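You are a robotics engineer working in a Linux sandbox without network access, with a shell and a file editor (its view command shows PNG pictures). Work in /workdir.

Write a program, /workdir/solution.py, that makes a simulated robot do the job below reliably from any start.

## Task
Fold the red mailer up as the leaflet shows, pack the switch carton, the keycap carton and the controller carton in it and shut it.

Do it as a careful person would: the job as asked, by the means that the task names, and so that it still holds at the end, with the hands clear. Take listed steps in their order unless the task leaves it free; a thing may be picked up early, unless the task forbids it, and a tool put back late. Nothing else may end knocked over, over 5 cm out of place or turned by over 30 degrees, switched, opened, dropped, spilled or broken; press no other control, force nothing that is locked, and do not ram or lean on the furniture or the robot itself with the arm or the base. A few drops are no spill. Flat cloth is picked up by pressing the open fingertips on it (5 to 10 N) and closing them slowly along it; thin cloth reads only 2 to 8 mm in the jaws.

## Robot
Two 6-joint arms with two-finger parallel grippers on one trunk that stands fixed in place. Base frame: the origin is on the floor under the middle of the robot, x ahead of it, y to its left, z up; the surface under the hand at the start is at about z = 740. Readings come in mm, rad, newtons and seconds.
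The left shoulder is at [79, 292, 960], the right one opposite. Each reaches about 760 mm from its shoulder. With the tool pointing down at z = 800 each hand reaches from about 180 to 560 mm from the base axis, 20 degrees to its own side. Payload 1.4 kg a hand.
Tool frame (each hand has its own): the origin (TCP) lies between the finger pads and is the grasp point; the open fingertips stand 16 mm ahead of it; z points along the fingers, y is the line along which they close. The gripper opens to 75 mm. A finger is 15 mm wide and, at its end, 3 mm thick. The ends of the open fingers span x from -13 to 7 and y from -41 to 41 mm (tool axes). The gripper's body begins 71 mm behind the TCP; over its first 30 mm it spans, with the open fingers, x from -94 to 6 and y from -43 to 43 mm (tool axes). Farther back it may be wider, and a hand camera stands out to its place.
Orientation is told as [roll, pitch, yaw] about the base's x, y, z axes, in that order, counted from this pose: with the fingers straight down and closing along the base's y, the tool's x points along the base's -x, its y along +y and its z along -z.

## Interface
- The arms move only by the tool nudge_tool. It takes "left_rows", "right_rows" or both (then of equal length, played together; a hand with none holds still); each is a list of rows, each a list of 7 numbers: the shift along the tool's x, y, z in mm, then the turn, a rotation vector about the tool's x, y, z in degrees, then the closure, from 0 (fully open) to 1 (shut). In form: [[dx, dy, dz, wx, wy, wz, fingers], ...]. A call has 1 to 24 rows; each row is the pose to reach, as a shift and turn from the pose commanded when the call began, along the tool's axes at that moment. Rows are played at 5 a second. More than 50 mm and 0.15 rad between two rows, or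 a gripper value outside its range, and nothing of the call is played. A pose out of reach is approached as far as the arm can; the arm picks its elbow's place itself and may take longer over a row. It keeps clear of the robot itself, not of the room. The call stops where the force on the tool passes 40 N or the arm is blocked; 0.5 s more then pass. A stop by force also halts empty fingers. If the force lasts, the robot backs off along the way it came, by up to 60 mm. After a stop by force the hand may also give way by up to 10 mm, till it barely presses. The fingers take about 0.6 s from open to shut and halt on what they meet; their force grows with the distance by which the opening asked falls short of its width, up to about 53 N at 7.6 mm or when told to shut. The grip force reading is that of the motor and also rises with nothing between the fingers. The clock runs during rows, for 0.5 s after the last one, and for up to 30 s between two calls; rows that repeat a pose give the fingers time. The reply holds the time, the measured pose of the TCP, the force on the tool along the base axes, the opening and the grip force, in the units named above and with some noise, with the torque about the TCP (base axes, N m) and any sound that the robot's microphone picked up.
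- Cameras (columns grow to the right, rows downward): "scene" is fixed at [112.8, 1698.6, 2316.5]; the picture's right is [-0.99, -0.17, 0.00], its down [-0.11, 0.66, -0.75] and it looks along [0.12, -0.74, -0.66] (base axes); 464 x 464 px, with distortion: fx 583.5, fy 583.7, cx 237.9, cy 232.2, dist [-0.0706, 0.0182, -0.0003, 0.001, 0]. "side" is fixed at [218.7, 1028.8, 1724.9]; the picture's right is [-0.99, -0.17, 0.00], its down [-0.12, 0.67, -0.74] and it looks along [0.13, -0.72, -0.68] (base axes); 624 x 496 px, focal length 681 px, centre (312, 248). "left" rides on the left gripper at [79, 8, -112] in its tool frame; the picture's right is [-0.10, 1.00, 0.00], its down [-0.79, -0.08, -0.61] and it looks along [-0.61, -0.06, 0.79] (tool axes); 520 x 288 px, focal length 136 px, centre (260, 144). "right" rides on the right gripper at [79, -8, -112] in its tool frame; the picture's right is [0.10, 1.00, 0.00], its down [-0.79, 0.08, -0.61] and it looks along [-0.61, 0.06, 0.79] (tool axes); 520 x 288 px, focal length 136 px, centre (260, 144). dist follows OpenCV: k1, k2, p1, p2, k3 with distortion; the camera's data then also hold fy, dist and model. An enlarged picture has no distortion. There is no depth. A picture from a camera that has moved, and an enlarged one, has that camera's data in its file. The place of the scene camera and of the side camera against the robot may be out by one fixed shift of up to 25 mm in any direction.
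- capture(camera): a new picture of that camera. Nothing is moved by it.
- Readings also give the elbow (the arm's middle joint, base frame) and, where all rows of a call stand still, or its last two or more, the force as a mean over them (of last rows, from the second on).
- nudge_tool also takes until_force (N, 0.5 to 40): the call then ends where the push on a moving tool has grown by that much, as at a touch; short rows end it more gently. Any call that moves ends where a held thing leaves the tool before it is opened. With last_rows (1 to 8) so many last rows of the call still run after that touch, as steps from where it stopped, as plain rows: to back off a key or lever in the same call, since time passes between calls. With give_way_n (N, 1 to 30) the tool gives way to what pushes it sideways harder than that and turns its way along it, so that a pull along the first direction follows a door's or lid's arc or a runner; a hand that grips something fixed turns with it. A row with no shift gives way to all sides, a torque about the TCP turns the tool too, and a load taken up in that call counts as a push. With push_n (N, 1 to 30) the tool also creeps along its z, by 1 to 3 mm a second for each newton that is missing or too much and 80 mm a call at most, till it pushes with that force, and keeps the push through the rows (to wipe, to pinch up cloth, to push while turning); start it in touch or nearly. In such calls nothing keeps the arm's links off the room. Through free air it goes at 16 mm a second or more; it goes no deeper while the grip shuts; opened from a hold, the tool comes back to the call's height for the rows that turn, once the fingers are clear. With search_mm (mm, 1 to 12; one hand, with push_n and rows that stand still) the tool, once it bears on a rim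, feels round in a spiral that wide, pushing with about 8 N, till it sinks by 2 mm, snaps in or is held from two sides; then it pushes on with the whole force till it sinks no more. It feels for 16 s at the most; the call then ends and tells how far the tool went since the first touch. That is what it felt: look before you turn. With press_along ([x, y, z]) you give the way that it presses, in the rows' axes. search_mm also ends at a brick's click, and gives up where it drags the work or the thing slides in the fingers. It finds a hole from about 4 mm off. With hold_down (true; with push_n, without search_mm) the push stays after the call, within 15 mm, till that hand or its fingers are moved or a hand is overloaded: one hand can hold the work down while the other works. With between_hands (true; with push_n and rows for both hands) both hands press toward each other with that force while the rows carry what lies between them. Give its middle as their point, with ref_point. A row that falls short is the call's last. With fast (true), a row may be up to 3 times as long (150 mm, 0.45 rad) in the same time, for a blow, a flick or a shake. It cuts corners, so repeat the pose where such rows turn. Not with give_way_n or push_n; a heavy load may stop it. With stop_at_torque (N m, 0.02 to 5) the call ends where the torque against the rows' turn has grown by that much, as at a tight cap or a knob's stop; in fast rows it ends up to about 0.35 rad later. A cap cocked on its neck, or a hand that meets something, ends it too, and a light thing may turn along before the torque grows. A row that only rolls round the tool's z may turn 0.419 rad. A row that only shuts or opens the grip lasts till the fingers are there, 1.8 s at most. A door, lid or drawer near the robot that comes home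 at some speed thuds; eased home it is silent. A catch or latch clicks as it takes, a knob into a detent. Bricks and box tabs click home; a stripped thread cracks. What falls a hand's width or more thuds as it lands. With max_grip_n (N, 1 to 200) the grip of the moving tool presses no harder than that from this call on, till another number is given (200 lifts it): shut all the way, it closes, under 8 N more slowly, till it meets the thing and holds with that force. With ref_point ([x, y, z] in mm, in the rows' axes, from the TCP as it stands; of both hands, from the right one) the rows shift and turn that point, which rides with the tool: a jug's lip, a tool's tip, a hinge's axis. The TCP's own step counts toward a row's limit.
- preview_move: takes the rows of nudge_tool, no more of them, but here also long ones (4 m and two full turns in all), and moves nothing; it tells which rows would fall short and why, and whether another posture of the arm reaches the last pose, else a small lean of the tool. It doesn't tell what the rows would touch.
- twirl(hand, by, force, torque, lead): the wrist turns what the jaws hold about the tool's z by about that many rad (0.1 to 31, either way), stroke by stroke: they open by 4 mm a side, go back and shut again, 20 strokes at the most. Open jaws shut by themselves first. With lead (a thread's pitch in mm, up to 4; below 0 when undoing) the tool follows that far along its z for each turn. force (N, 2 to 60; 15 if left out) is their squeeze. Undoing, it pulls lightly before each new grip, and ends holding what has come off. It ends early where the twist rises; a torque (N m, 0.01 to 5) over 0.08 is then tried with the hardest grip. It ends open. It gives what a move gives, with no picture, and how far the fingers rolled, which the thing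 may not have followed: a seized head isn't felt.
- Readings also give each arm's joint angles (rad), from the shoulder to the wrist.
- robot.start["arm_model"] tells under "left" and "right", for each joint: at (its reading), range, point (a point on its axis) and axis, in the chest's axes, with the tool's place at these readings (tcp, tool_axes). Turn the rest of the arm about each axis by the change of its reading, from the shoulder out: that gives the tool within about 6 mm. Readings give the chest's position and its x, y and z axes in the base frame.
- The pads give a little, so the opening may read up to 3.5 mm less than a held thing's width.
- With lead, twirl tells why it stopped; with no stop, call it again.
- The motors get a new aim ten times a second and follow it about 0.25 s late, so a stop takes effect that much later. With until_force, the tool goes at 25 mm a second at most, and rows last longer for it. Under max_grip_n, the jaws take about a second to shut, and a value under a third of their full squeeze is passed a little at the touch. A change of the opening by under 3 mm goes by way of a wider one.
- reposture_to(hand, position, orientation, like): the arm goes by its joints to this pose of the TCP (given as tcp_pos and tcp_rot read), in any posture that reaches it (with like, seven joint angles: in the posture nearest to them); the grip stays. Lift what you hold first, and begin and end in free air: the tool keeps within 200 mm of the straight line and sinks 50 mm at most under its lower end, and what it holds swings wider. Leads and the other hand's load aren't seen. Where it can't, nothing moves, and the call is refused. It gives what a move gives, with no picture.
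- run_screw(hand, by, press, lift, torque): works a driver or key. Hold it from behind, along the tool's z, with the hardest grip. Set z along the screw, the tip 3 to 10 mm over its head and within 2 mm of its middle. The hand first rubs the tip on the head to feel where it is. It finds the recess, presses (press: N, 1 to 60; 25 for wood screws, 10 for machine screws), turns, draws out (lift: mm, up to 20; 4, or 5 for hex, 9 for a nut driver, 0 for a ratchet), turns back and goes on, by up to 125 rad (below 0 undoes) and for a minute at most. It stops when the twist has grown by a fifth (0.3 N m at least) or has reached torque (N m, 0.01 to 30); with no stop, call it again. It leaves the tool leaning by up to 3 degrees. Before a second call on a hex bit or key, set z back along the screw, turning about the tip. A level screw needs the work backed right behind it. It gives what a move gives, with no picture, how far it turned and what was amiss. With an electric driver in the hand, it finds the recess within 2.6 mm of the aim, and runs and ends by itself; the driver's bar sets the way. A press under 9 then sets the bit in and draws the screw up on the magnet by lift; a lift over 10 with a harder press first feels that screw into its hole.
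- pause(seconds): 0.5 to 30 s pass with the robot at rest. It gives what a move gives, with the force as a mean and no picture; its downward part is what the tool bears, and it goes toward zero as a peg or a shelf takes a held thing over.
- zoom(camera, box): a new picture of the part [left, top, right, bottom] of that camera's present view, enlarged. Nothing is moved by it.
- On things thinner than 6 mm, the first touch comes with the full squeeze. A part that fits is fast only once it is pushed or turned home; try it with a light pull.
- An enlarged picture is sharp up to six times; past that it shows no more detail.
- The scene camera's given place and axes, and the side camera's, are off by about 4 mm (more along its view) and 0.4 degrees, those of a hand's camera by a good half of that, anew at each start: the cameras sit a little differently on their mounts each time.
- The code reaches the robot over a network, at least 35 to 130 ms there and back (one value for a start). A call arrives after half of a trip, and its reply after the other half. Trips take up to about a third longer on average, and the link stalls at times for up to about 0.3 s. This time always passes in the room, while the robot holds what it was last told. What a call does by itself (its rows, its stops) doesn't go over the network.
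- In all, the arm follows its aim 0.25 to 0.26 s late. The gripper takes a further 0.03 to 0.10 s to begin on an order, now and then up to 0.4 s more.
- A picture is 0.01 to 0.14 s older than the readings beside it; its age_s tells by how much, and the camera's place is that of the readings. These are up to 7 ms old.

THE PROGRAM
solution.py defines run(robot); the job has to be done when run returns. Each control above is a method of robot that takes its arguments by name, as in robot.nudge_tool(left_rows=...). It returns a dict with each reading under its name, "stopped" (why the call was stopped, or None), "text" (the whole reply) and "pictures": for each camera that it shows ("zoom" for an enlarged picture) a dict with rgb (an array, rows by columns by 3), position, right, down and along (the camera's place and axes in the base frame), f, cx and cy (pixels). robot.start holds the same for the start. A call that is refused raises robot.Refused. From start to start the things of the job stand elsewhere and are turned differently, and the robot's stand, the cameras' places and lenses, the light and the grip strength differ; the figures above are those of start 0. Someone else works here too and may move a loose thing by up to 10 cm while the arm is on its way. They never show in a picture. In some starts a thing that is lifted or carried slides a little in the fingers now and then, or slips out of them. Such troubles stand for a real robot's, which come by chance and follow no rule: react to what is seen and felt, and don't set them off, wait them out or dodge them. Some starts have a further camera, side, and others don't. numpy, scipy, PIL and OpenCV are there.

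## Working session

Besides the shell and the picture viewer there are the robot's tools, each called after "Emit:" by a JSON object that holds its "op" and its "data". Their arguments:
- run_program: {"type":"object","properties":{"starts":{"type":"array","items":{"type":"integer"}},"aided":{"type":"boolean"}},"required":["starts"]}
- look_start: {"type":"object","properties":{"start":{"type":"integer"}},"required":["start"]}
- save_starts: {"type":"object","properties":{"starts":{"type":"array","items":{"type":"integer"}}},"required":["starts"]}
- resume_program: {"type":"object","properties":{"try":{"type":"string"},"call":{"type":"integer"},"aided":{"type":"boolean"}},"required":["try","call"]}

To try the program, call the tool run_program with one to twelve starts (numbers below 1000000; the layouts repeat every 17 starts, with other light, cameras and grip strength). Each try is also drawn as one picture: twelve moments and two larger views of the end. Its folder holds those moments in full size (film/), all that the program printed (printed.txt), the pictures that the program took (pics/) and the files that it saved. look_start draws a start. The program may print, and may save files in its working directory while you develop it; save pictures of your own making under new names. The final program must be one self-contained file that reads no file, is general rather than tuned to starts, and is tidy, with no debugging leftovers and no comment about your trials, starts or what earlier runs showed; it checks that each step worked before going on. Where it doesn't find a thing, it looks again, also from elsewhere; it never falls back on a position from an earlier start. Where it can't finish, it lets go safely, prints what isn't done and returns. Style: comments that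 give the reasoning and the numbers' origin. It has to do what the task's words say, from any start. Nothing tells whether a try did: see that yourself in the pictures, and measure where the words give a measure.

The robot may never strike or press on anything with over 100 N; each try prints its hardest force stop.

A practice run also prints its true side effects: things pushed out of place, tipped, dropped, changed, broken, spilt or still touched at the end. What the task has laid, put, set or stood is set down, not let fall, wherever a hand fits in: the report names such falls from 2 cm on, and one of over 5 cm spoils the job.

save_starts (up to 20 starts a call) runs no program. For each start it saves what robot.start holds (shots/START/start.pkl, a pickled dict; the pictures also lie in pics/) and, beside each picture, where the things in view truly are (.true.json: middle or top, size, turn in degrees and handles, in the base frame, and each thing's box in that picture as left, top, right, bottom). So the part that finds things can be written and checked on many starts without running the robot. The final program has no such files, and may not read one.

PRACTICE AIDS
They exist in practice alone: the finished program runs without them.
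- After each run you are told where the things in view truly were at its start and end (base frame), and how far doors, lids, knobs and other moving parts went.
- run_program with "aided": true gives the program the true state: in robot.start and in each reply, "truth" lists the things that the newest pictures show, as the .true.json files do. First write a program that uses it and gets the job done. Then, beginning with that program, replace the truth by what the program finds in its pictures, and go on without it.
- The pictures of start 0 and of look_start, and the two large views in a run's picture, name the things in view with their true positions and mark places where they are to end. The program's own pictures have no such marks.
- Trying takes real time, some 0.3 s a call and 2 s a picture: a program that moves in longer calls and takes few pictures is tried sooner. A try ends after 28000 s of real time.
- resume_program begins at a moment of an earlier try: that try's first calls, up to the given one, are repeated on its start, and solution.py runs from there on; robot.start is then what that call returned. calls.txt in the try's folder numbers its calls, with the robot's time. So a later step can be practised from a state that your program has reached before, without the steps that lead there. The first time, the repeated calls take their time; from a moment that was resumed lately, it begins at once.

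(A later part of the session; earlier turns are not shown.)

Emit:
{"op": "run_program", "data": {"starts": [323,324,325,326,327,328,329,330,331]}}

```text
start 323: the program ran to its end; ended at 673 s after 331 calls; force stops 0; side effects: none; picture: runs/112_start323/film.png
truly, at the start (base frame, mm): red mailer middle [309.0, 72.0, 741.0], turned -105.0 degrees; switch carton middle [330.0, 392.0, 749.0], turned 172.0 degrees; red mailer inside top [313.0, 71.0, 743.0], turned -105.0 degrees; keycap carton middle [537.0, -183.0, 748.0], turned -163.0 degrees; controller carton middle [434.0, -224.0, 748.0], turned -14.0 degrees; red mailer right back ear middle [357.0, -57.0, 741.0], turned to 0.0 degrees (shut 90.0, open 0.0); red mailer right wall top middle [270.0, -78.0, 741.0], turned to -0.0 degrees (shut 90.0, open 0.0); red mailer right inner wall middle [262.0, -108.0, 741.0], turned to -0.0 degrees (shut 90.0, open 0.0); red mailer right outer wall middle [278.0, -47.0, 741.0], turned to -0.0 degrees (shut 90.0, open 0.0); red mailer right lid wing middle [437.0, -69.0, 741.0], turned to 0.0 degrees (shut 90.0, open 0.0); red mailer right front ear middle [204.0, -17.0, 741.0], turned to -0.0 degrees (shut 90.0, open 0.0); red mailer back wall middle [387.0, 51.0, 741.0], turned to -0.0 degrees (shut 90.0, open 0.0); red mailer lid middle [463.0, 31.0, 741.0], turned to -0.0 degrees (shut 90.0, open 0.0); red mailer left outer wall middle [340.0, 190.0, 741.0], turned to -0.0 degrees (shut 90.0, open 0.0); red mailer left front ear middle [261.0, 201.0, 741.0], turned to -0.0 degrees (shut 90.0, open 0.0); red mailer left wall top middle [348.0, 222.0, 741.0], turned to -0.0 degrees (shut 90.0, open 0.0)
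truly, at the end (base frame, mm): red mailer middle [444.0, 0.0, 741.0], turned -88.0 degrees; switch carton middle [445.0, 53.0, 752.0], turned -178.0 degrees; red mailer inside top [448.0, 1.0, 743.0], turned -88.0 degrees; keycap carton middle [447.0, -51.0, 751.0], turned -176.0 degrees; controller carton middle [445.0, -1.0, 751.0], turned 2.0 degrees; red mailer left wall top middle [441.0, 91.0, 800.0], turned to 86.7 degrees (shut 90.0, open 0.0); red mailer right wall top middle [447.0, -90.0, 800.0], turned to 83.4 degrees (shut 90.0, open 0.0); red mailer left outer wall middle [440.0, 94.0, 771.0], turned to 89.5 degrees (shut 90.0, open 0.0); red mailer right front ear middle [415.0, -91.0, 772.0], turned to 89.4 degrees (shut 90.0, open 0.0); red mailer left front ear middle [408.0, 89.0, 772.0], turned to 89.4 degrees (shut 90.0, open 0.0); red mailer right outer wall middle [447.0, -93.0, 771.0], turned to 89.6 degrees (shut 90.0, open 0.0); red mailer left inner wall middle [441.0, 87.0, 772.0], turned to 92.7 degrees (shut 90.0, open 0.0); red mailer left lid wing middle [442.0, 83.0, 776.0], turned to 88.9 degrees (shut 90.0, open 0.0); red mailer right inner wall middle [447.0, -86.0, 772.0], turned to 96.0 degrees (shut 90.0, open 0.0); red mailer left back ear middle [469.0, 92.0, 769.0], turned to 89.4 degrees (shut 90.0, open 0.0); red mailer right lid wing middle [448.0, -82.0, 776.0], turned to 88.7 degrees (shut 90.0, open 0.0)
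truly, parts that move: red mailer right back ear turns from 90 (shut) to 0 (open) degrees: 0 at the start, -5.9 to 140.4 on the way, 89.5 at the end; red mailer right wall top turns from 90 (shut) to 0 (open) degrees: -0 at the start, -0.2 to 91.4 on the way, 83.4 at the end; red mailer right inner wall turns from 90 (shut) to 0 (open) degrees: -0 at the start, -0 to 109.2 on the way, 96 at the end; red mailer right outer wall turns from 90 (shut) to 0 (open) degrees: -0 at the start, -0.1 to 90.4 on the way, 89.6 at the end; red mailer right lid wing turns from 90 (shut) to 0 (open) degrees: 0 at the start, -0.1 to 90.1 on the way, 88.7 at the end; red mailer right front ear turns from 90 (shut) to 0 (open) degrees: -0 at the start, -11.4 to 151.2 on the way, 89.4 at the end; red mailer back wall turns from 90 (shut) to 0 (open) degrees: -0 at the start, -0 to 91.3 on the way, 91.3 at the end; red mailer lid turns from 90 (shut) to 0 (open) degrees: -0 at the start, -2 to 91.3 on the way, 91.3 at the end
The mailer is folded, packed and shut.

start 324: the program ran to its end; ended at 623 s after 317 calls; force stops 0; side effects: none; picture: runs/112_start324/film.png
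truly, at the start (base frame, mm): red mailer middle [280.0, -50.0, 741.0], turned -65.0 degrees; switch carton middle [542.0, 194.0, 749.0], turned 102.0 degrees; red mailer inside top [284.0, -48.0, 743.0], turned -65.0 degrees; keycap carton middle [513.0, -329.0, 748.0], turned -41.0 degrees; controller carton middle [401.0, -313.0, 748.0], turned -67.0 degrees; red mailer left back ear middle [303.0, 85.0, 741.0], turned to 0.0 degrees (shut 90.0, open 0.0); red mailer left lid wing middle [380.0, 112.0, 741.0], turned to 0.0 degrees (shut 90.0, open 0.0); red mailer back wall middle [353.0, -15.0, 741.0], turned to -0.0 degrees (shut 90.0, open 0.0); red mailer left outer wall middle [228.0, 61.0, 741.0], turned to -0.0 degrees (shut 90.0, open 0.0); red mailer left wall top middle [214.0, 90.0, 741.0], turned to -0.0 degrees (shut 90.0, open 0.0); red mailer lid middle [424.0, 19.0, 741.0], turned to -0.0 degrees (shut 90.0, open 0.0); red mailer left inner wall middle [200.0, 118.0, 741.0], turned to -0.0 degrees (shut 90.0, open 0.0); red mailer right inner wall middle [361.0, -218.0, 741.0], turned to -0.0 degrees (shut 90.0, open 0.0); red mailer right wall top middle [347.0, -190.0, 741.0], turned to -0.0 degrees (shut 90.0, open 0.0); red mailer right front ear middle [257.0, -186.0, 741.0], turned to -0.0 degrees (shut 90.0, open 0.0); red mailer tuck flap middle [492.0, 51.0, 741.0], turned to -0.0 degrees (shut 90.0, open 0.0)
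truly, at the end (base frame, mm): red mailer middle [428.0, 0.0, 741.0], turned -87.0 degrees; switch carton middle [426.0, 53.0, 752.0], turned 3.0 degrees; red mailer inside top [432.0, 0.0, 743.0], turned -87.0 degrees; controller carton middle [426.0, 2.0, 751.0], turned 4.0 degrees; red mailer left wall top middle [423.0, 90.0, 800.0], turned to 87.9 degrees (shut 90.0, open 0.0); red mailer right wall top middle [433.0, -90.0, 799.0], turned to 94.5 degrees (shut 90.0, open 0.0); red mailer left outer wall middle [423.0, 94.0, 771.0], turned to 89.5 degrees (shut 90.0, open 0.0); red mailer right front ear middle [401.0, -92.0, 771.0], turned to 89.4 degrees (shut 90.0, open 0.0); red mailer right outer wall middle [433.0, -93.0, 771.0], turned to 89.6 degrees (shut 90.0, open 0.0); red mailer left inner wall middle [423.0, 86.0, 772.0], turned to 91.4 degrees (shut 90.0, open 0.0); red mailer left lid wing middle [424.0, 83.0, 776.0], turned to 88.9 degrees (shut 90.0, open 0.0); red mailer right lid wing middle [433.0, -82.0, 776.0], turned to 88.6 degrees (shut 90.0, open 0.0); red mailer right inner wall middle [433.0, -86.0, 771.0], turned to 85.0 degrees (shut 90.0, open 0.0); red mailer left back ear middle [451.0, 92.0, 769.0], turned to 89.4 degrees (shut 90.0, open 0.0); red mailer right back ear middle [461.0, -88.0, 769.0], turned to 89.5 degrees (shut 90.0, open 0.0); red mailer lid middle [428.0, 0.0, 797.0], turned to 91.3 degrees (shut 90.0, open 0.0)
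truly, parts that move: red mailer left back ear turns from 90 (shut) to 0 (open) degrees: 0 at the start, -6.4 to 141.2 on the way, 89.4 at the end; red mailer left lid wing turns from 90 (shut) to 0 (open) degrees: 0 at the start, -0.9 to 89.7 on the way, 88.9 at the end; red mailer back wall turns from 90 (shut) to 0 (open) degrees: -0 at the start, -0 to 91.3 on the way, 91.3 at the end; red mailer left outer wall turns from 90 (shut) to 0 (open) degrees: -0 at the start, -0.1 to 90.4 on the way, 89.5 at the end; red mailer left wall top turns from 90 (shut) to 0 (open) degrees: -0 at the start, -0.2 to 94.3 on the way, 87.9 at the end; red mailer lid turns from 90 (shut) to 0 (open) degrees: -0 at the start, -1.8 to 91.3 on the way, 91.3 at the end; red mailer left inner wall turns from 90 (shut) to 0 (open) degrees: -0 at the start, -0 to 110.6 on the way, 91.4 at the end; red mailer right inner wall turns from 90 (shut) to 0 (open) degrees: -0 at the start, -0 to 105.5 on the way, 85 at the end
The mailer is folded, packed and shut.

start 325: the program ran to its end; ended at 625 s after 325 calls; force stops 0; side effects: none; picture: runs/112_start325/film.png
truly, at the start (base frame, mm): red mailer middle [439.0, 47.0, 741.0], turned -107.0 degrees; switch carton middle [582.0, 276.0, 749.0], turned 173.0 degrees; red mailer inside top [443.0, 46.0, 743.0], turned -107.0 degrees; keycap carton middle [680.0, -217.0, 748.0], turned -28.0 degrees; controller carton middle [452.0, -271.0, 748.0], turned 31.0 degrees; red mailer right front ear middle [330.0, -37.0, 741.0], turned to -0.0 degrees (shut 90.0, open 0.0); red mailer right inner wall middle [383.0, -131.0, 741.0], turned to -0.0 degrees (shut 90.0, open 0.0); red mailer right wall top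 middle [393.0, -101.0, 741.0], turned to -0.0 degrees (shut 90.0, open 0.0); red mailer right outer wall middle [402.0, -70.0, 741.0], turned to -0.0 degrees (shut 90.0, open 0.0); red mailer front wall middle [362.0, 71.0, 741.0], turned to 0.0 degrees (shut 90.0, open 0.0); red mailer right back ear middle [481.0, -84.0, 741.0], turned to 0.0 degrees (shut 90.0, open 0.0); red mailer left front ear middle [397.0, 178.0, 741.0], turned to -0.0 degrees (shut 90.0, open 0.0); red mailer back wall middle [516.0, 23.0, 741.0], turned to -0.0 degrees (shut 90.0, open 0.0); red mailer left inner wall middle [494.0, 225.0, 741.0], turned to -0.0 degrees (shut 90.0, open 0.0); red mailer right lid wing middle [561.0, -99.0, 741.0], turned to 0.0 degrees (shut 90.0, open 0.0); red mailer left wall top middle [485.0, 195.0, 741.0], turned to -0.0 degrees (shut 90.0, open 0.0)
truly, at the end (base frame, mm): red mailer middle [441.0, -2.0, 741.0], turned -92.0 degrees; keycap carton middle [438.0, -54.0, 751.0], turned -1.0 degrees; controller carton middle [442.0, -1.0, 751.0], turned -2.0 degrees; red mailer right wall top middle [437.0, -92.0, 799.0], turned to 94.2 degrees (shut 90.0, open 0.0); red mailer left wall top middle [444.0, 88.0, 800.0], turned to 86.7 degrees (shut 90.0, open 0.0); red mailer right outer wall middle [437.0, -96.0, 771.0], turned to 89.6 degrees (shut 90.0, open 0.0); red mailer left front ear middle [413.0, 89.0, 771.0], turned to 89.4 degrees (shut 90.0, open 0.0); red mailer right front ear middle [405.0, -91.0, 771.0], turned to 89.4 degrees (shut 90.0, open 0.0); red mailer left outer wall middle [444.0, 91.0, 771.0], turned to 89.5 degrees (shut 90.0, open 0.0); red mailer right inner wall middle [437.0, -89.0, 771.0], turned to 85.9 degrees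 (shut 90.0, open 0.0); red mailer left inner wall middle [444.0, 84.0, 772.0], turned to 92.6 degrees (shut 90.0, open 0.0); red mailer left lid wing middle [445.0, 80.0, 776.0], turned to 88.9 degrees (shut 90.0, open 0.0); red mailer left back ear middle [472.0, 87.0, 769.0], turned to 89.4 degrees (shut 90.0, open 0.0); red mailer lid middle [441.0, -2.0, 797.0], turned to 91.3 degrees (shut 90.0, open 0.0); red mailer front wall middle [387.0, 0.0, 770.0], turned to 84.9 degrees (shut 90.0, open 0.0); red mailer tuck flap middle [392.0, 0.0, 769.0], turned to 88.1 degrees (shut 90.0, open 0.0)
truly, parts that move: red mailer right front ear turns from 90 (shut) to 0 (open) degrees: -0 at the start, -11.7 to 149.4 on the way, 89.4 at the end; red mailer right inner wall turns from 90 (shut) to 0 (open) degrees: -0 at the start, -0 to 110.7 on the way, 85.9 at the end; red mailer right wall top turns from 90 (shut) to 0 (open) degrees: -0 at the start, -0.2 to 94.4 on the way, 94.2 at the end; red mailer right outer wall turns from 90 (shut) to 0 (open) degrees: -0 at the start, -0 to 90.4 on the way, 89.6 at the end; red mailer front wall turns from 90 (shut) to 0 (open) degrees: 0 at the start, 0 to 140.4 on the way, 84.9 at the end; red mailer right back ear turns from 90 (shut) to 0 (open) degrees: 0 at the start, -6.9 to 139.8 on the way, 89.5 at the end; red mailer left front ear turns from 90 (shut) to 0 (open) degrees: -0 at the start, -11.7 to 151.4 on the way, 89.4 at the end; red mailer back wall turns from 90 (shut) to 0 (open) degrees: -0 at the start, -0 to 91.3 on the way, 91.3 at the end
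The mailer is folded, packed and shut.

start 326: the program ran to its end; ended at 633 s after 323 calls; force stops 0; side effects: none; picture: runs/112_start326/film.png
truly, at the start (base frame, mm): red mailer middle [313.0, 25.0, 741.0], turned -89.0 degrees; switch carton middle [493.0, 246.0, 749.0], turned -125.0 degrees; red mailer inside top [317.0, 25.0, 743.0], turned -89.0 degrees; keycap carton middle [352.0, -318.0, 748.0], turned -103.0 degrees; controller carton middle [471.0, -212.0, 748.0], turned -173.0 degrees; red mailer left outer wall middle [309.0, 148.0, 741.0], turned to -0.0 degrees (shut 90.0, open 0.0); red mailer left back ear middle [389.0, 139.0, 741.0], turned to 0.0 degrees (shut 90.0, open 0.0); red mailer back wall middle [393.0, 27.0, 741.0], turned to -0.0 degrees (shut 90.0, open 0.0); red mailer left wall top middle [309.0, 180.0, 741.0], turned to -0.0 degrees (shut 90.0, open 0.0); red mailer left front ear middle [231.0, 135.0, 741.0], turned to -0.0 degrees (shut 90.0, open 0.0); red mailer front wall middle [232.0, 23.0, 741.0], turned to 0.0 degrees (shut 90.0, open 0.0); red mailer left inner wall middle [308.0, 211.0, 741.0], turned to -0.0 degrees (shut 90.0, open 0.0); red mailer left lid wing middle [470.0, 132.0, 741.0], turned to 0.0 degrees (shut 90.0, open 0.0); red mailer lid middle [472.0, 29.0, 741.0], turned to -0.0 degrees (shut 90.0, open 0.0); red mailer right outer wall middle [316.0, -97.0, 741.0], turned to -0.0 degrees (shut 90.0, open 0.0); red mailer right back ear middle [394.0, -85.0, 741.0], turned to 0.0 degrees (shut 90.0, open 0.0)
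truly, at the end (base frame, mm): red mailer middle [426.0, -5.0, 741.0], turned -89.0 degrees; switch carton middle [424.0, 46.0, 752.0], turned -180.0 degrees; red mailer inside top [430.0, -4.0, 743.0], turned -89.0 degrees; keycap carton middle [426.0, -58.0, 751.0], turned -176.0 degrees; controller carton middle [422.0, -4.0, 751.0], turned -179.0 degrees; red mailer left wall top middle [423.0, 86.0, 800.0], turned to 88.5 degrees (shut 90.0, open 0.0); red mailer right wall top middle [428.0, -95.0, 799.0], turned to 94.5 degrees (shut 90.0, open 0.0); red mailer right outer wall middle [428.0, -98.0, 771.0], turned to 89.6 degrees (shut 90.0, open 0.0); red mailer left outer wall middle [423.0, 89.0, 771.0], turned to 89.5 degrees (shut 90.0, open 0.0); red mailer right front ear middle [396.0, -95.0, 771.0], turned to 89.4 degrees (shut 90.0, open 0.0); red mailer left front ear middle [392.0, 85.0, 771.0], turned to 89.4 degrees (shut 90.0, open 0.0); red mailer left inner wall middle [423.0, 82.0, 772.0], turned to 90.8 degrees (shut 90.0, open 0.0); red mailer right lid wing middle [428.0, -87.0, 776.0], turned to 88.7 degrees (shut 90.0, open 0.0); red mailer left lid wing middle [424.0, 78.0, 776.0], turned to 88.9 degrees (shut 90.0, open 0.0); red mailer right inner wall middle [428.0, -91.0, 771.0], turned to 84.9 degrees (shut 90.0, open 0.0); red mailer left back ear middle [452.0, 86.0, 769.0], turned to 89.4 degrees (shut 90.0, open 0.0)
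truly, parts that move: red mailer left outer wall turns from 90 (shut) to 0 (open) degrees: -0 at the start, -0.1 to 90.4 on the way, 89.5 at the end; red mailer left back ear turns from 90 (shut) to 0 (open) degrees: 0 at the start, -6.8 to 143.2 on the way, 89.4 at the end; red mailer back wall turns from 90 (shut) to 0 (open) degrees: -0 at the start, -0 to 91.3 on the way, 91.3 at the end; red mailer left wall top turns from 90 (shut) to 0 (open) degrees: -0 at the start, -0.2 to 95.9 on the way, 88.5 at the end; red mailer left front ear turns from 90 (shut) to 0 (open) degrees: -0 at the start, -14.6 to 148.1 on the way, 89.4 at the end; red mailer front wall turns from 90 (shut) to 0 (open) degrees: 0 at the start, 0 to 141.8 on the way, 85 at the end; red mailer left inner wall turns from 90 (shut) to 0 (open) degrees: -0 at the start, -0 to 110.9 on the way, 90.8 at the end; red mailer left lid wing turns from 90 (shut) to 0 (open) degrees: 0 at the start, -0.5 to 90.7 on the way, 88.9 at the end
The mailer is folded, packed and shut.

start 327: the program ran to its end; ended at 695 s after 348 calls; force stops 1, the hardest at 40 N; side effects: none; picture: runs/112_start327/film.png
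truly, at the start (base frame, mm): red mailer middle [339.0, -17.0, 741.0], turned -67.0 degrees; switch carton middle [428.0, 232.0, 749.0], turned -150.0 degrees; red mailer inside top [343.0, -16.0, 743.0], turned -67.0 degrees; keycap carton middle [439.0, -286.0, 748.0], turned 158.0 degrees; controller carton middle [204.0, -381.0, 748.0], turned 86.0 degrees; red mailer left outer wall middle [291.0, 95.0, 741.0], turned to -0.0 degrees (shut 90.0, open 0.0); red mailer left back ear middle [368.0, 117.0, 741.0], turned to 0.0 degrees (shut 90.0, open 0.0); red mailer left wall top middle [278.0, 125.0, 741.0], turned to -0.0 degrees (shut 90.0, open 0.0); red mailer left inner wall middle [266.0, 154.0, 741.0], turned to -0.0 degrees (shut 90.0, open 0.0); red mailer left front ear middle [222.0, 55.0, 741.0], turned to -0.0 degrees (shut 90.0, open 0.0); red mailer back wall middle [414.0, 15.0, 741.0], turned to -0.0 degrees (shut 90.0, open 0.0); red mailer left lid wing middle [446.0, 140.0, 741.0], turned to 0.0 degrees (shut 90.0, open 0.0); red mailer right inner wall middle [413.0, -189.0, 741.0], turned to -0.0 degrees (shut 90.0, open 0.0); red mailer front wall middle [266.0, -49.0, 741.0], turned to 0.0 degrees (shut 90.0, open 0.0); red mailer right front ear middle [311.0, -152.0, 741.0], turned to -0.0 degrees (shut 90.0, open 0.0); red mailer right wall top middle [400.0, -160.0, 741.0], turned to -0.0 degrees (shut 90.0, open 0.0)
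truly, at the end (base frame, mm): red mailer middle [443.0, -4.0, 741.0], turned -89.0 degrees; switch carton middle [442.0, 48.0, 752.0], turned 179.0 degrees; red mailer inside top [447.0, -4.0, 743.0], turned -89.0 degrees; keycap carton middle [444.0, -53.0, 751.0], turned -178.0 degrees; controller carton middle [440.0, -2.0, 751.0], turned 2.0 degrees; red mailer left wall top middle [441.0, 86.0, 800.0], turned to 88.0 degrees (shut 90.0, open 0.0); red mailer right wall top middle [445.0, -94.0, 800.0], turned to 88.5 degrees (shut 90.0, open 0.0); red mailer right front ear middle [413.0, -95.0, 771.0], turned to 89.4 degrees (shut 90.0, open 0.0); red mailer left outer wall middle [441.0, 89.0, 771.0], turned to 89.5 degrees (shut 90.0, open 0.0); red mailer left front ear middle [409.0, 85.0, 771.0], turned to 89.4 degrees (shut 90.0, open 0.0); red mailer right outer wall middle [445.0, -98.0, 771.0], turned to 89.6 degrees (shut 90.0, open 0.0); red mailer left inner wall middle [441.0, 82.0, 772.0], turned to 91.3 degrees (shut 90.0, open 0.0); red mailer left lid wing middle [442.0, 78.0, 776.0], turned to 88.9 degrees (shut 90.0, open 0.0); red mailer right inner wall middle [445.0, -91.0, 771.0], turned to 91.9 degrees (shut 90.0, open 0.0); red mailer right lid wing middle [446.0, -87.0, 776.0], turned to 87.7 degrees (shut 90.0, open 0.0); red mailer left back ear middle [469.0, 86.0, 769.0], turned to 89.4 degrees (shut 90.0, open 0.0)
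truly, parts that move: red mailer left outer wall turns from 90 (shut) to 0 (open) degrees: -0 at the start, -0.1 to 90.4 on the way, 89.5 at the end; red mailer left back ear turns from 90 (shut) to 0 (open) degrees: 0 at the start, -6.7 to 140.3 on the way, 89.4 at the end; red mailer left wall top turns from 90 (shut) to 0 (open) degrees: -0 at the start, -0.2 to 89.6 on the way, 88 at the end; red mailer left inner wall turns from 90 (shut) to 0 (open) degrees: -0 at the start, -0 to 103.5 on the way, 91.3 at the end; red mailer left front ear turns from 90 (shut) to 0 (open) degrees: -0 at the start, -8.8 to 148.7 on the way, 89.4 at the end; red mailer back wall turns from 90 (shut) to 0 (open) degrees: -0 at the start, -0 to 91.3 on the way, 91.3 at the end; red mailer left lid wing turns from 90 (shut) to 0 (open) degrees: 0 at the start, -0.7 to 90.1 on the way, 88.9 at the end; red mailer right inner wall turns from 90 (shut) to 0 (open) degrees: -0 at the start, -0 to 113.1 on the way, 91.9 at the end
While trying to roll the right side wall: stopped in row 6 (left hand): the force on the tool passed its limit at 40 N (the readings are from after the stop); the commanded pose is now the measured one
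The mailer is folded, packed and shut.

start 328: the program ran to its end; ended at 626 s after 317 calls; force stops 0; side effects: none; picture: runs/112_start328/film.png
truly, at the start (base frame, mm): red mailer middle [402.0, -94.0, 741.0], turned -83.0 degrees; switch carton middle [464.0, 201.0, 749.0], turned 40.0 degrees; red mailer inside top [406.0, -93.0, 743.0], turned -83.0 degrees; keycap carton middle [483.0, -429.0, 748.0], turned 98.0 degrees; controller carton middle [359.0, -440.0, 748.0], turned 160.0 degrees; red mailer left front ear middle [310.0, 8.0, 741.0], turned to -0.0 degrees (shut 90.0, open 0.0); red mailer right front ear middle [338.0, -215.0, 741.0], turned to -0.0 degrees (shut 90.0, open 0.0); red mailer left outer wall middle [387.0, 28.0, 741.0], turned to -0.0 degrees (shut 90.0, open 0.0); red mailer left wall top middle [383.0, 60.0, 741.0], turned to -0.0 degrees (shut 90.0, open 0.0); red mailer front wall middle [323.0, -104.0, 741.0], turned to 0.0 degrees (shut 90.0, open 0.0); red mailer right wall top middle [422.0, -247.0, 741.0], turned to -0.0 degrees (shut 90.0, open 0.0); red mailer left inner wall middle [379.0, 91.0, 741.0], turned to -0.0 degrees (shut 90.0, open 0.0); red mailer right outer wall middle [418.0, -215.0, 741.0], turned to -0.0 degrees (shut 90.0, open 0.0); red mailer right inner wall middle [426.0, -279.0, 741.0], turned to -0.0 degrees (shut 90.0, open 0.0); red mailer left back ear middle [467.0, 28.0, 741.0], turned to 0.0 degrees (shut 90.0, open 0.0); red mailer right back ear middle [495.0, -195.0, 741.0], turned to 0.0 degrees (shut 90.0, open 0.0)
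truly, at the end (base frame, mm): red mailer middle [435.0, 0.0, 741.0], turned -90.0 degrees; switch carton middle [434.0, 52.0, 752.0], turned -2.0 degrees; red mailer inside top [439.0, 0.0, 743.0], turned -90.0 degrees; keycap carton middle [436.0, -53.0, 751.0], turned -180.0 degrees; controller carton middle [434.0, -1.0, 751.0], turned -180.0 degrees; red mailer right wall top middle [434.0, -90.0, 799.0], turned to 93.6 degrees (shut 90.0, open 0.0); red mailer left wall top middle [435.0, 90.0, 800.0], turned to 86.3 degrees (shut 90.0, open 0.0); red mailer right outer wall middle [434.0, -94.0, 771.0], turned to 89.6 degrees (shut 90.0, open 0.0); red mailer right front ear middle [403.0, -90.0, 771.0], turned to 89.4 degrees (shut 90.0, open 0.0); red mailer left outer wall middle [435.0, 93.0, 771.0], turned to 89.5 degrees (shut 90.0, open 0.0); red mailer left front ear middle [403.0, 90.0, 771.0], turned to 89.4 degrees (shut 90.0, open 0.0); red mailer right lid wing middle [435.0, -83.0, 776.0], turned to 88.3 degrees (shut 90.0, open 0.0); red mailer right inner wall middle [434.0, -87.0, 771.0], turned to 86.2 degrees (shut 90.0, open 0.0); red mailer left inner wall middle [435.0, 86.0, 772.0], turned to 93.0 degrees (shut 90.0, open 0.0); red mailer left lid wing middle [436.0, 82.0, 776.0], turned to 88.9 degrees (shut 90.0, open 0.0); red mailer right back ear middle [463.0, -90.0, 769.0], turned to 89.5 degrees (shut 90.0, open 0.0)
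truly, parts that move: red mailer left front ear turns from 90 (shut) to 0 (open) degrees: -0 at the start, -12 to 147.7 on the way, 89.4 at the end; red mailer right front ear turns from 90 (shut) to 0 (open) degrees: -0 at the start, -12 to 152.4 on the way, 89.4 at the end; red mailer left outer wall turns from 90 (shut) to 0 (open) degrees: -0 at the start, -0.1 to 90.4 on the way, 89.5 at the end; red mailer left wall top turns from 90 (shut) to 0 (open) degrees: -0 at the start, -0.2 to 94.4 on the way, 86.3 at the end; red mailer front wall turns from 90 (shut) to 0 (open) degrees: 0 at the start, 0 to 140.6 on the way, 84.7 at the end; red mailer right wall top turns from 90 (shut) to 0 (open) degrees: -0 at the start, -0.1 to 93.7 on the way, 93.6 at the end; red mailer left inner wall turns from 90 (shut) to 0 (open) degrees: -0 at the start, -0 to 110.4 on the way, 93 at the end; red mailer right outer wall turns from 90 (shut) to 0 (open) degrees: -0 at the start, -0 to 90.4 on the way, 89.6 at the end
The mailer is folded, packed and shut.

start 329: the program ran to its end; ended at 654 s after 331 calls; force stops 0; side effects: none; picture: runs/112_start329/film.png
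truly, at the start (base frame, mm): red mailer middle [267.0, -15.0, 741.0], turned -90.0 degrees; switch carton middle [481.0, 258.0, 749.0], turned 28.0 degrees; red mailer inside top [271.0, -15.0, 743.0], turned -90.0 degrees; keycap carton middle [305.0, -359.0, 748.0], turned 104.0 degrees; controller carton middle [474.0, -413.0, 748.0], turned -112.0 degrees; red mailer right inner wall middle [267.0, -202.0, 741.0], turned to -0.0 degrees (shut 90.0, open 0.0); red mailer left outer wall middle [268.0, 107.0, 741.0], turned to -0.0 degrees (shut 90.0, open 0.0); red mailer left front ear middle [189.0, 97.0, 741.0], turned to -0.0 degrees (shut 90.0, open 0.0); red mailer left wall top middle [268.0, 139.0, 741.0], turned to -0.0 degrees (shut 90.0, open 0.0); red mailer right wall top middle [267.0, -170.0, 741.0], turned to -0.0 degrees (shut 90.0, open 0.0); red mailer left back ear middle [347.0, 97.0, 741.0], turned to 0.0 degrees (shut 90.0, open 0.0); red mailer front wall middle [187.0, -15.0, 741.0], turned to 0.0 degrees (shut 90.0, open 0.0); red mailer right back ear middle [346.0, -128.0, 741.0], turned to 0.0 degrees (shut 90.0, open 0.0); red mailer back wall middle [348.0, -16.0, 741.0], turned to -0.0 degrees (shut 90.0, open 0.0); red mailer left inner wall middle [268.0, 171.0, 741.0], turned to -0.0 degrees (shut 90.0, open 0.0); red mailer right outer wall middle [267.0, -138.0, 741.0], turned to -0.0 degrees (shut 90.0, open 0.0)
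truly, at the end (base frame, mm): red mailer middle [425.0, 2.0, 741.0], turned -87.0 degrees; switch carton middle [420.0, 55.0, 752.0], turned 2.0 degrees; red mailer inside top [429.0, 2.0, 743.0], turned -87.0 degrees; keycap carton middle [424.0, -51.0, 751.0], turned -175.0 degrees; controller carton middle [420.0, 2.0, 751.0], turned -176.0 degrees; red mailer right wall top middle [430.0, -88.0, 799.0], turned to 94.6 degrees (shut 90.0, open 0.0); red mailer left wall top middle [420.0, 92.0, 800.0], turned to 86.4 degrees (shut 90.0, open 0.0); red mailer right front ear middle [399.0, -90.0, 771.0], turned to 89.4 degrees (shut 90.0, open 0.0); red mailer right outer wall middle [430.0, -91.0, 771.0], turned to 89.6 degrees (shut 90.0, open 0.0); red mailer left outer wall middle [419.0, 95.0, 771.0], turned to 89.5 degrees (shut 90.0, open 0.0); red mailer right lid wing middle [431.0, -81.0, 776.0], turned to 87.8 degrees (shut 90.0, open 0.0); red mailer right inner wall middle [430.0, -85.0, 771.0], turned to 85.7 degrees (shut 90.0, open 0.0); red mailer left front ear middle [388.0, 90.0, 771.0], turned to 89.4 degrees (shut 90.0, open 0.0); red mailer left inner wall middle [420.0, 88.0, 772.0], turned to 92.9 degrees (shut 90.0, open 0.0); red mailer left lid wing middle [421.0, 84.0, 776.0], turned to 88.9 degrees (shut 90.0, open 0.0); red mailer left back ear middle [448.0, 94.0, 769.0], turned to 89.4 degrees (shut 90.0, open 0.0)
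truly, parts that move: red mailer right inner wall turns from 90 (shut) to 0 (open) degrees: -0 at the start, -0 to 105.5 on the way, 85.7 at the end; red mailer left outer wall turns from 90 (shut) to 0 (open) degrees: -0 at the start, -0.1 to 90.4 on the way, 89.5 at the end; red mailer left front ear turns from 90 (shut) to 0 (open) degrees: -0 at the start, -11.8 to 148.8 on the way, 89.4 at the end; red mailer left wall top turns from 90 (shut) to 0 (open) degrees: -0 at the start, -0.2 to 93.8 on the way, 86.4 at the end; red mailer right wall top turns from 90 (shut) to 0 (open) degrees: -0 at the start, -0.2 to 94.6 on the way, 94.6 at the end; red mailer left back ear turns from 90 (shut) to 0 (open) degrees: 0 at the start, -6.4 to 137.7 on the way, 89.4 at the end; red mailer front wall turns from 90 (shut) to 0 (open) degrees: 0 at the start, 0 to 140.5 on the way, 85 at the end; red mailer right back ear turns from 90 (shut) to 0 (open) degrees: 0 at the start, -6.4 to 141.8 on the way, 89.5 at the end
The mailer is folded, packed and shut.

start 330: the program ran to its end; ended at 683 s after 341 calls; force stops 0; side effects: none; picture: runs/112_start330/film.png
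truly, at the start (base frame, mm): red mailer middle [390.0, -100.0, 741.0], turned 30.0 degrees; switch carton middle [564.0, 121.0, 749.0], turned -76.0 degrees; red mailer inside top [388.0, -97.0, 743.0], turned 30.0 degrees; keycap carton middle [475.0, -419.0, 748.0], turned -166.0 degrees; controller carton middle [343.0, -302.0, 748.0], turned -64.0 degrees; red mailer left front ear middle [331.0, -224.0, 741.0], turned to -0.0 degrees (shut 90.0, open 0.0); red mailer left inner wall middle [228.0, -192.0, 741.0], turned to -0.0 degrees (shut 90.0, open 0.0); red mailer left wall top middle [255.0, -176.0, 741.0], turned to -0.0 degrees (shut 90.0, open 0.0); red mailer left outer wall middle [283.0, -161.0, 741.0], turned to -0.0 degrees (shut 90.0, open 0.0); red mailer front wall middle [429.0, -170.0, 741.0], turned to 0.0 degrees (shut 90.0, open 0.0); red mailer left back ear middle [253.0, -87.0, 741.0], turned to 0.0 degrees (shut 90.0, open 0.0); red mailer back wall middle [350.0, -30.0, 741.0], turned to -0.0 degrees (shut 90.0, open 0.0); red mailer tuck flap middle [274.0, 104.0, 741.0], turned to -0.0 degrees (shut 90.0, open 0.0); red mailer left lid wing middle [221.0, -12.0, 741.0], turned to 0.0 degrees (shut 90.0, open 0.0); red mailer right front ear middle [527.0, -114.0, 741.0], turned to -0.0 degrees (shut 90.0, open 0.0); red mailer right lid wing middle [401.0, 90.0, 741.0], turned to 0.0 degrees (shut 90.0, open 0.0)
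truly, at the end (base frame, mm): red mailer middle [427.0, -9.0, 741.0], turned -89.0 degrees; switch carton middle [428.0, 45.0, 752.0], turned -1.0 degrees; red mailer inside top [431.0, -8.0, 743.0], turned -89.0 degrees; keycap carton middle [425.0, -59.0, 751.0], turned -178.0 degrees; controller carton middle [425.0, -7.0, 751.0], turned 1.0 degrees; red mailer left wall top middle [426.0, 82.0, 800.0], turned to 87.4 degrees (shut 90.0, open 0.0); red mailer right wall top middle [428.0, -99.0, 799.0], turned to 93.9 degrees (shut 90.0, open 0.0); red mailer left outer wall middle [426.0, 85.0, 771.0], turned to 89.5 degrees (shut 90.0, open 0.0); red mailer left front ear middle [394.0, 81.0, 771.0], turned to 89.4 degrees (shut 90.0, open 0.0); red mailer right front ear middle [396.0, -99.0, 771.0], turned to 89.4 degrees (shut 90.0, open 0.0); red mailer right outer wall middle [428.0, -102.0, 771.0], turned to 89.5 degrees (shut 90.0, open 0.0); red mailer left inner wall middle [426.0, 78.0, 772.0], turned to 91.9 degrees (shut 90.0, open 0.0); red mailer left lid wing middle [427.0, 74.0, 776.0], turned to 88.9 degrees (shut 90.0, open 0.0); red mailer right lid wing middle [429.0, -91.0, 776.0], turned to 88.2 degrees (shut 90.0, open 0.0); red mailer right inner wall middle [428.0, -95.0, 771.0], turned to 86.0 degrees (shut 90.0, open 0.0); red mailer left back ear middle [454.0, 82.0, 769.0], turned to 89.4 degrees (shut 90.0, open 0.0)
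truly, parts that move: red mailer left front ear turns from 90 (shut) to 0 (open) degrees: -0 at the start, -11.9 to 151.3 on the way, 89.4 at the end; red mailer left inner wall turns from 90 (shut) to 0 (open) degrees: -0 at the start, -0 to 111.5 on the way, 91.9 at the end; red mailer left wall top turns from 90 (shut) to 0 (open) degrees: -0 at the start, -0.2 to 93.8 on the way, 87.4 at the end; red mailer left outer wall turns from 90 (shut) to 0 (open) degrees: -0 at the start, -0.1 to 90.4 on the way, 89.5 at the end; red mailer front wall turns from 90 (shut) to 0 (open) degrees: 0 at the start, 0 to 140.5 on the way, 84.8 at the end; red mailer left back ear turns from 90 (shut) to 0 (open) degrees: 0 at the start, -6.9 to 138.5 on the way, 89.4 at the end; red mailer back wall turns from 90 (shut) to 0 (open) degrees: -0 at the start, -0 to 91.3 on the way, 91.3 at the end; red mailer tuck flap turns from 90 (shut) to 0 (open) degrees: -0 at the start, -1.3 to 111.7 on the way, 88 at the end
The mailer is folded, packed and shut.

start 331: the program ran to its end; ended at 608 s after 316 calls; force stops 0; side effects: none; picture: runs/112_start331/film.png
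truly, at the start (base frame, mm): red mailer middle [336.0, 47.0, 741.0], turned -117.0 degrees; switch carton middle [546.0, 211.0, 749.0], turned -101.0 degrees; red mailer inside top [340.0, 45.0, 743.0], turned -117.0 degrees; keycap carton middle [482.0, -353.0, 748.0], turned -162.0 degrees; controller carton middle [521.0, -196.0, 748.0], turned 172.0 degrees; red mailer left outer wall middle [392.0, 156.0, 741.0], turned to -0.0 degrees (shut 90.0, open 0.0); red mailer left wall top middle [406.0, 185.0, 741.0], turned to -0.0 degrees (shut 90.0, open 0.0); red mailer left front ear middle [316.0, 183.0, 741.0], turned to -0.0 degrees (shut 90.0, open 0.0); red mailer left inner wall middle [420.0, 213.0, 741.0], turned to -0.0 degrees (shut 90.0, open 0.0); red mailer left back ear middle [458.0, 111.0, 741.0], turned to 0.0 degrees (shut 90.0, open 0.0); red mailer front wall middle [265.0, 83.0, 741.0], turned to 0.0 degrees (shut 90.0, open 0.0); red mailer back wall middle [408.0, 10.0, 741.0], turned to -0.0 degrees (shut 90.0, open 0.0); red mailer right inner wall middle [253.0, -120.0, 741.0], turned to -0.0 degrees (shut 90.0, open 0.0); red mailer right back ear middle [356.0, -89.0, 741.0], turned to 0.0 degrees (shut 90.0, open 0.0); red mailer left lid wing middle [525.0, 67.0, 741.0], turned to 0.0 degrees (shut 90.0, open 0.0); red mailer right lid wing middle [433.0, -117.0, 741.0], turned to 0.0 degrees (shut 90.0, open 0.0)
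truly, at the end (base frame, mm): red mailer middle [450.0, 4.0, 741.0], turned -93.0 degrees; switch carton middle [454.0, 59.0, 752.0], turned 177.0 degrees; red mailer inside top [454.0, 4.0, 743.0], turned -93.0 degrees; keycap carton middle [448.0, -49.0, 751.0], turned 179.0 degrees; controller carton middle [447.0, 6.0, 751.0], turned 178.0 degrees; red mailer right wall top middle [446.0, -86.0, 799.0], turned to 91.4 degrees (shut 90.0, open 0.0); red mailer left wall top middle [454.0, 94.0, 800.0], turned to 86.9 degrees (shut 90.0, open 0.0); red mailer right outer wall middle [446.0, -89.0, 771.0], turned to 89.6 degrees (shut 90.0, open 0.0); red mailer left front ear middle [422.0, 96.0, 771.0], turned to 89.4 degrees (shut 90.0, open 0.0); red mailer right front ear middle [414.0, -84.0, 771.0], turned to 89.4 degrees (shut 90.0, open 0.0); red mailer left outer wall middle [454.0, 98.0, 771.0], turned to 89.5 degrees (shut 90.0, open 0.0); red mailer right inner wall middle [446.0, -83.0, 771.0], turned to 89.1 degrees (shut 90.0, open 0.0); red mailer right lid wing middle [447.0, -78.0, 776.0], turned to 87.7 degrees (shut 90.0, open 0.0); red mailer right back ear middle [474.0, -87.0, 769.0], turned to 89.5 degrees (shut 90.0, open 0.0); red mailer left inner wall middle [454.0, 91.0, 772.0], turned to 92.3 degrees (shut 90.0, open 0.0); red mailer left lid wing middle [455.0, 87.0, 776.0], turned to 88.9 degrees (shut 90.0, open 0.0)
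truly, parts that move: red mailer left outer wall turns from 90 (shut) to 0 (open) degrees: -0 at the start, -0.1 to 90.4 on the way, 89.5 at the end; red mailer left wall top turns from 90 (shut) to 0 (open) degrees: -0 at the start, -0.1 to 96.8 on the way, 86.9 at the end; red mailer left front ear turns from 90 (shut) to 0 (open) degrees: -0 at the start, -14.9 to 149.4 on the way, 89.4 at the end; red mailer left inner wall turns from 90 (shut) to 0 (open) degrees: -0 at the start, -0 to 110.9 on the way, 92.3 at the end; red mailer left back ear turns from 90 (shut) to 0 (open) degrees: 0 at the start, -5.9 to 143.6 on the way, 89.4 at the end; red mailer front wall turns from 90 (shut) to 0 (open) degrees: 0 at the start, 0 to 142 on the way, 84.4 at the end; red mailer back wall turns from 90 (shut) to 0 (open) degrees: -0 at the start, -0 to 91.3 on the way, 91.3 at the end; red mailer right inner wall turns from 90 (shut) to 0 (open) degrees: -0 at the start, -0 to 109.6 on the way, 89.1 at the end
The mailer is folded, packed and shut.
```

```bash
cd /workdir; ls runs/112_start324/pics | tail -40; ls runs/112_start325/pics | tail -30; cat dev/mont.py; cat runs/112_start327/calls.txt | head -5; grep -n -i "stop" runs/112_start327/calls.txt | cut -c1-400
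```

```text
263_right.json
263_right.png
265_left.json
265_left.png
266_right.json
266_right.png
270_zoom.json
270_zoom.png
280_left.json
280_left.png
281_right.json
281_right.png
283_zoom.json
283_zoom.png
294_left.json
294_left.png
295_right.json
295_right.png
297_zoom.json
297_zoom.png
308_left.json
308_left.png
309_right.json
309_right.png
318_left.json
318_left.png
319_right.json
319_right.png
334_left.json
334_left.png
335_right.json
335_right.png
357_left.json
357_left.png
358_right.json
358_right.png
360_left.json
360_left.png
361_right.json
361_right.png
291_right.json
291_right.png
293_zoom.json
293_zoom.png
304_left.json
304_left.png
305_right.json
305_right.png
307_zoom.json
307_zoom.png
318_left.json
318_left.png
319_right.json
319_right.png
327_left.json
327_left.png
328_right.json
328_right.png
344_left.json
344_left.png
345_right.json
345_right.png
367_left.json
367_left.png
368_right.json
368_right.png
370_left.json
370_left.png
371_right.json
371_right.png
import sys,cv2,numpy as np
def mont(ims,out,cols=3):
    ims=[cv2.imread(i) if isinstance(i,str) else i for i in ims]
    h=max(i.shape[0] for i in ims); w=max(i.shape[1] for i in ims); n=(len(ims)+cols-1)//cols
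    W=np.zeros((h*n,w*cols,3),np.uint8)
    for k,i in enumerate(ims): W[k//cols*h:k//cols*h+i.shape[0],k%cols*w:k%cols*w+i.shape[1]]=i
    cv2.imwrite(out,W)
if __name__=='__main__': mont(sys.argv[2:],'/workdir/pics/m.png',int(sys.argv[1]))
1 0.1 s capture
2 0.2 s capture
3 3.1 s nudge_tool
4 4.8 s nudge_tool
5 4.8 s zoom
```

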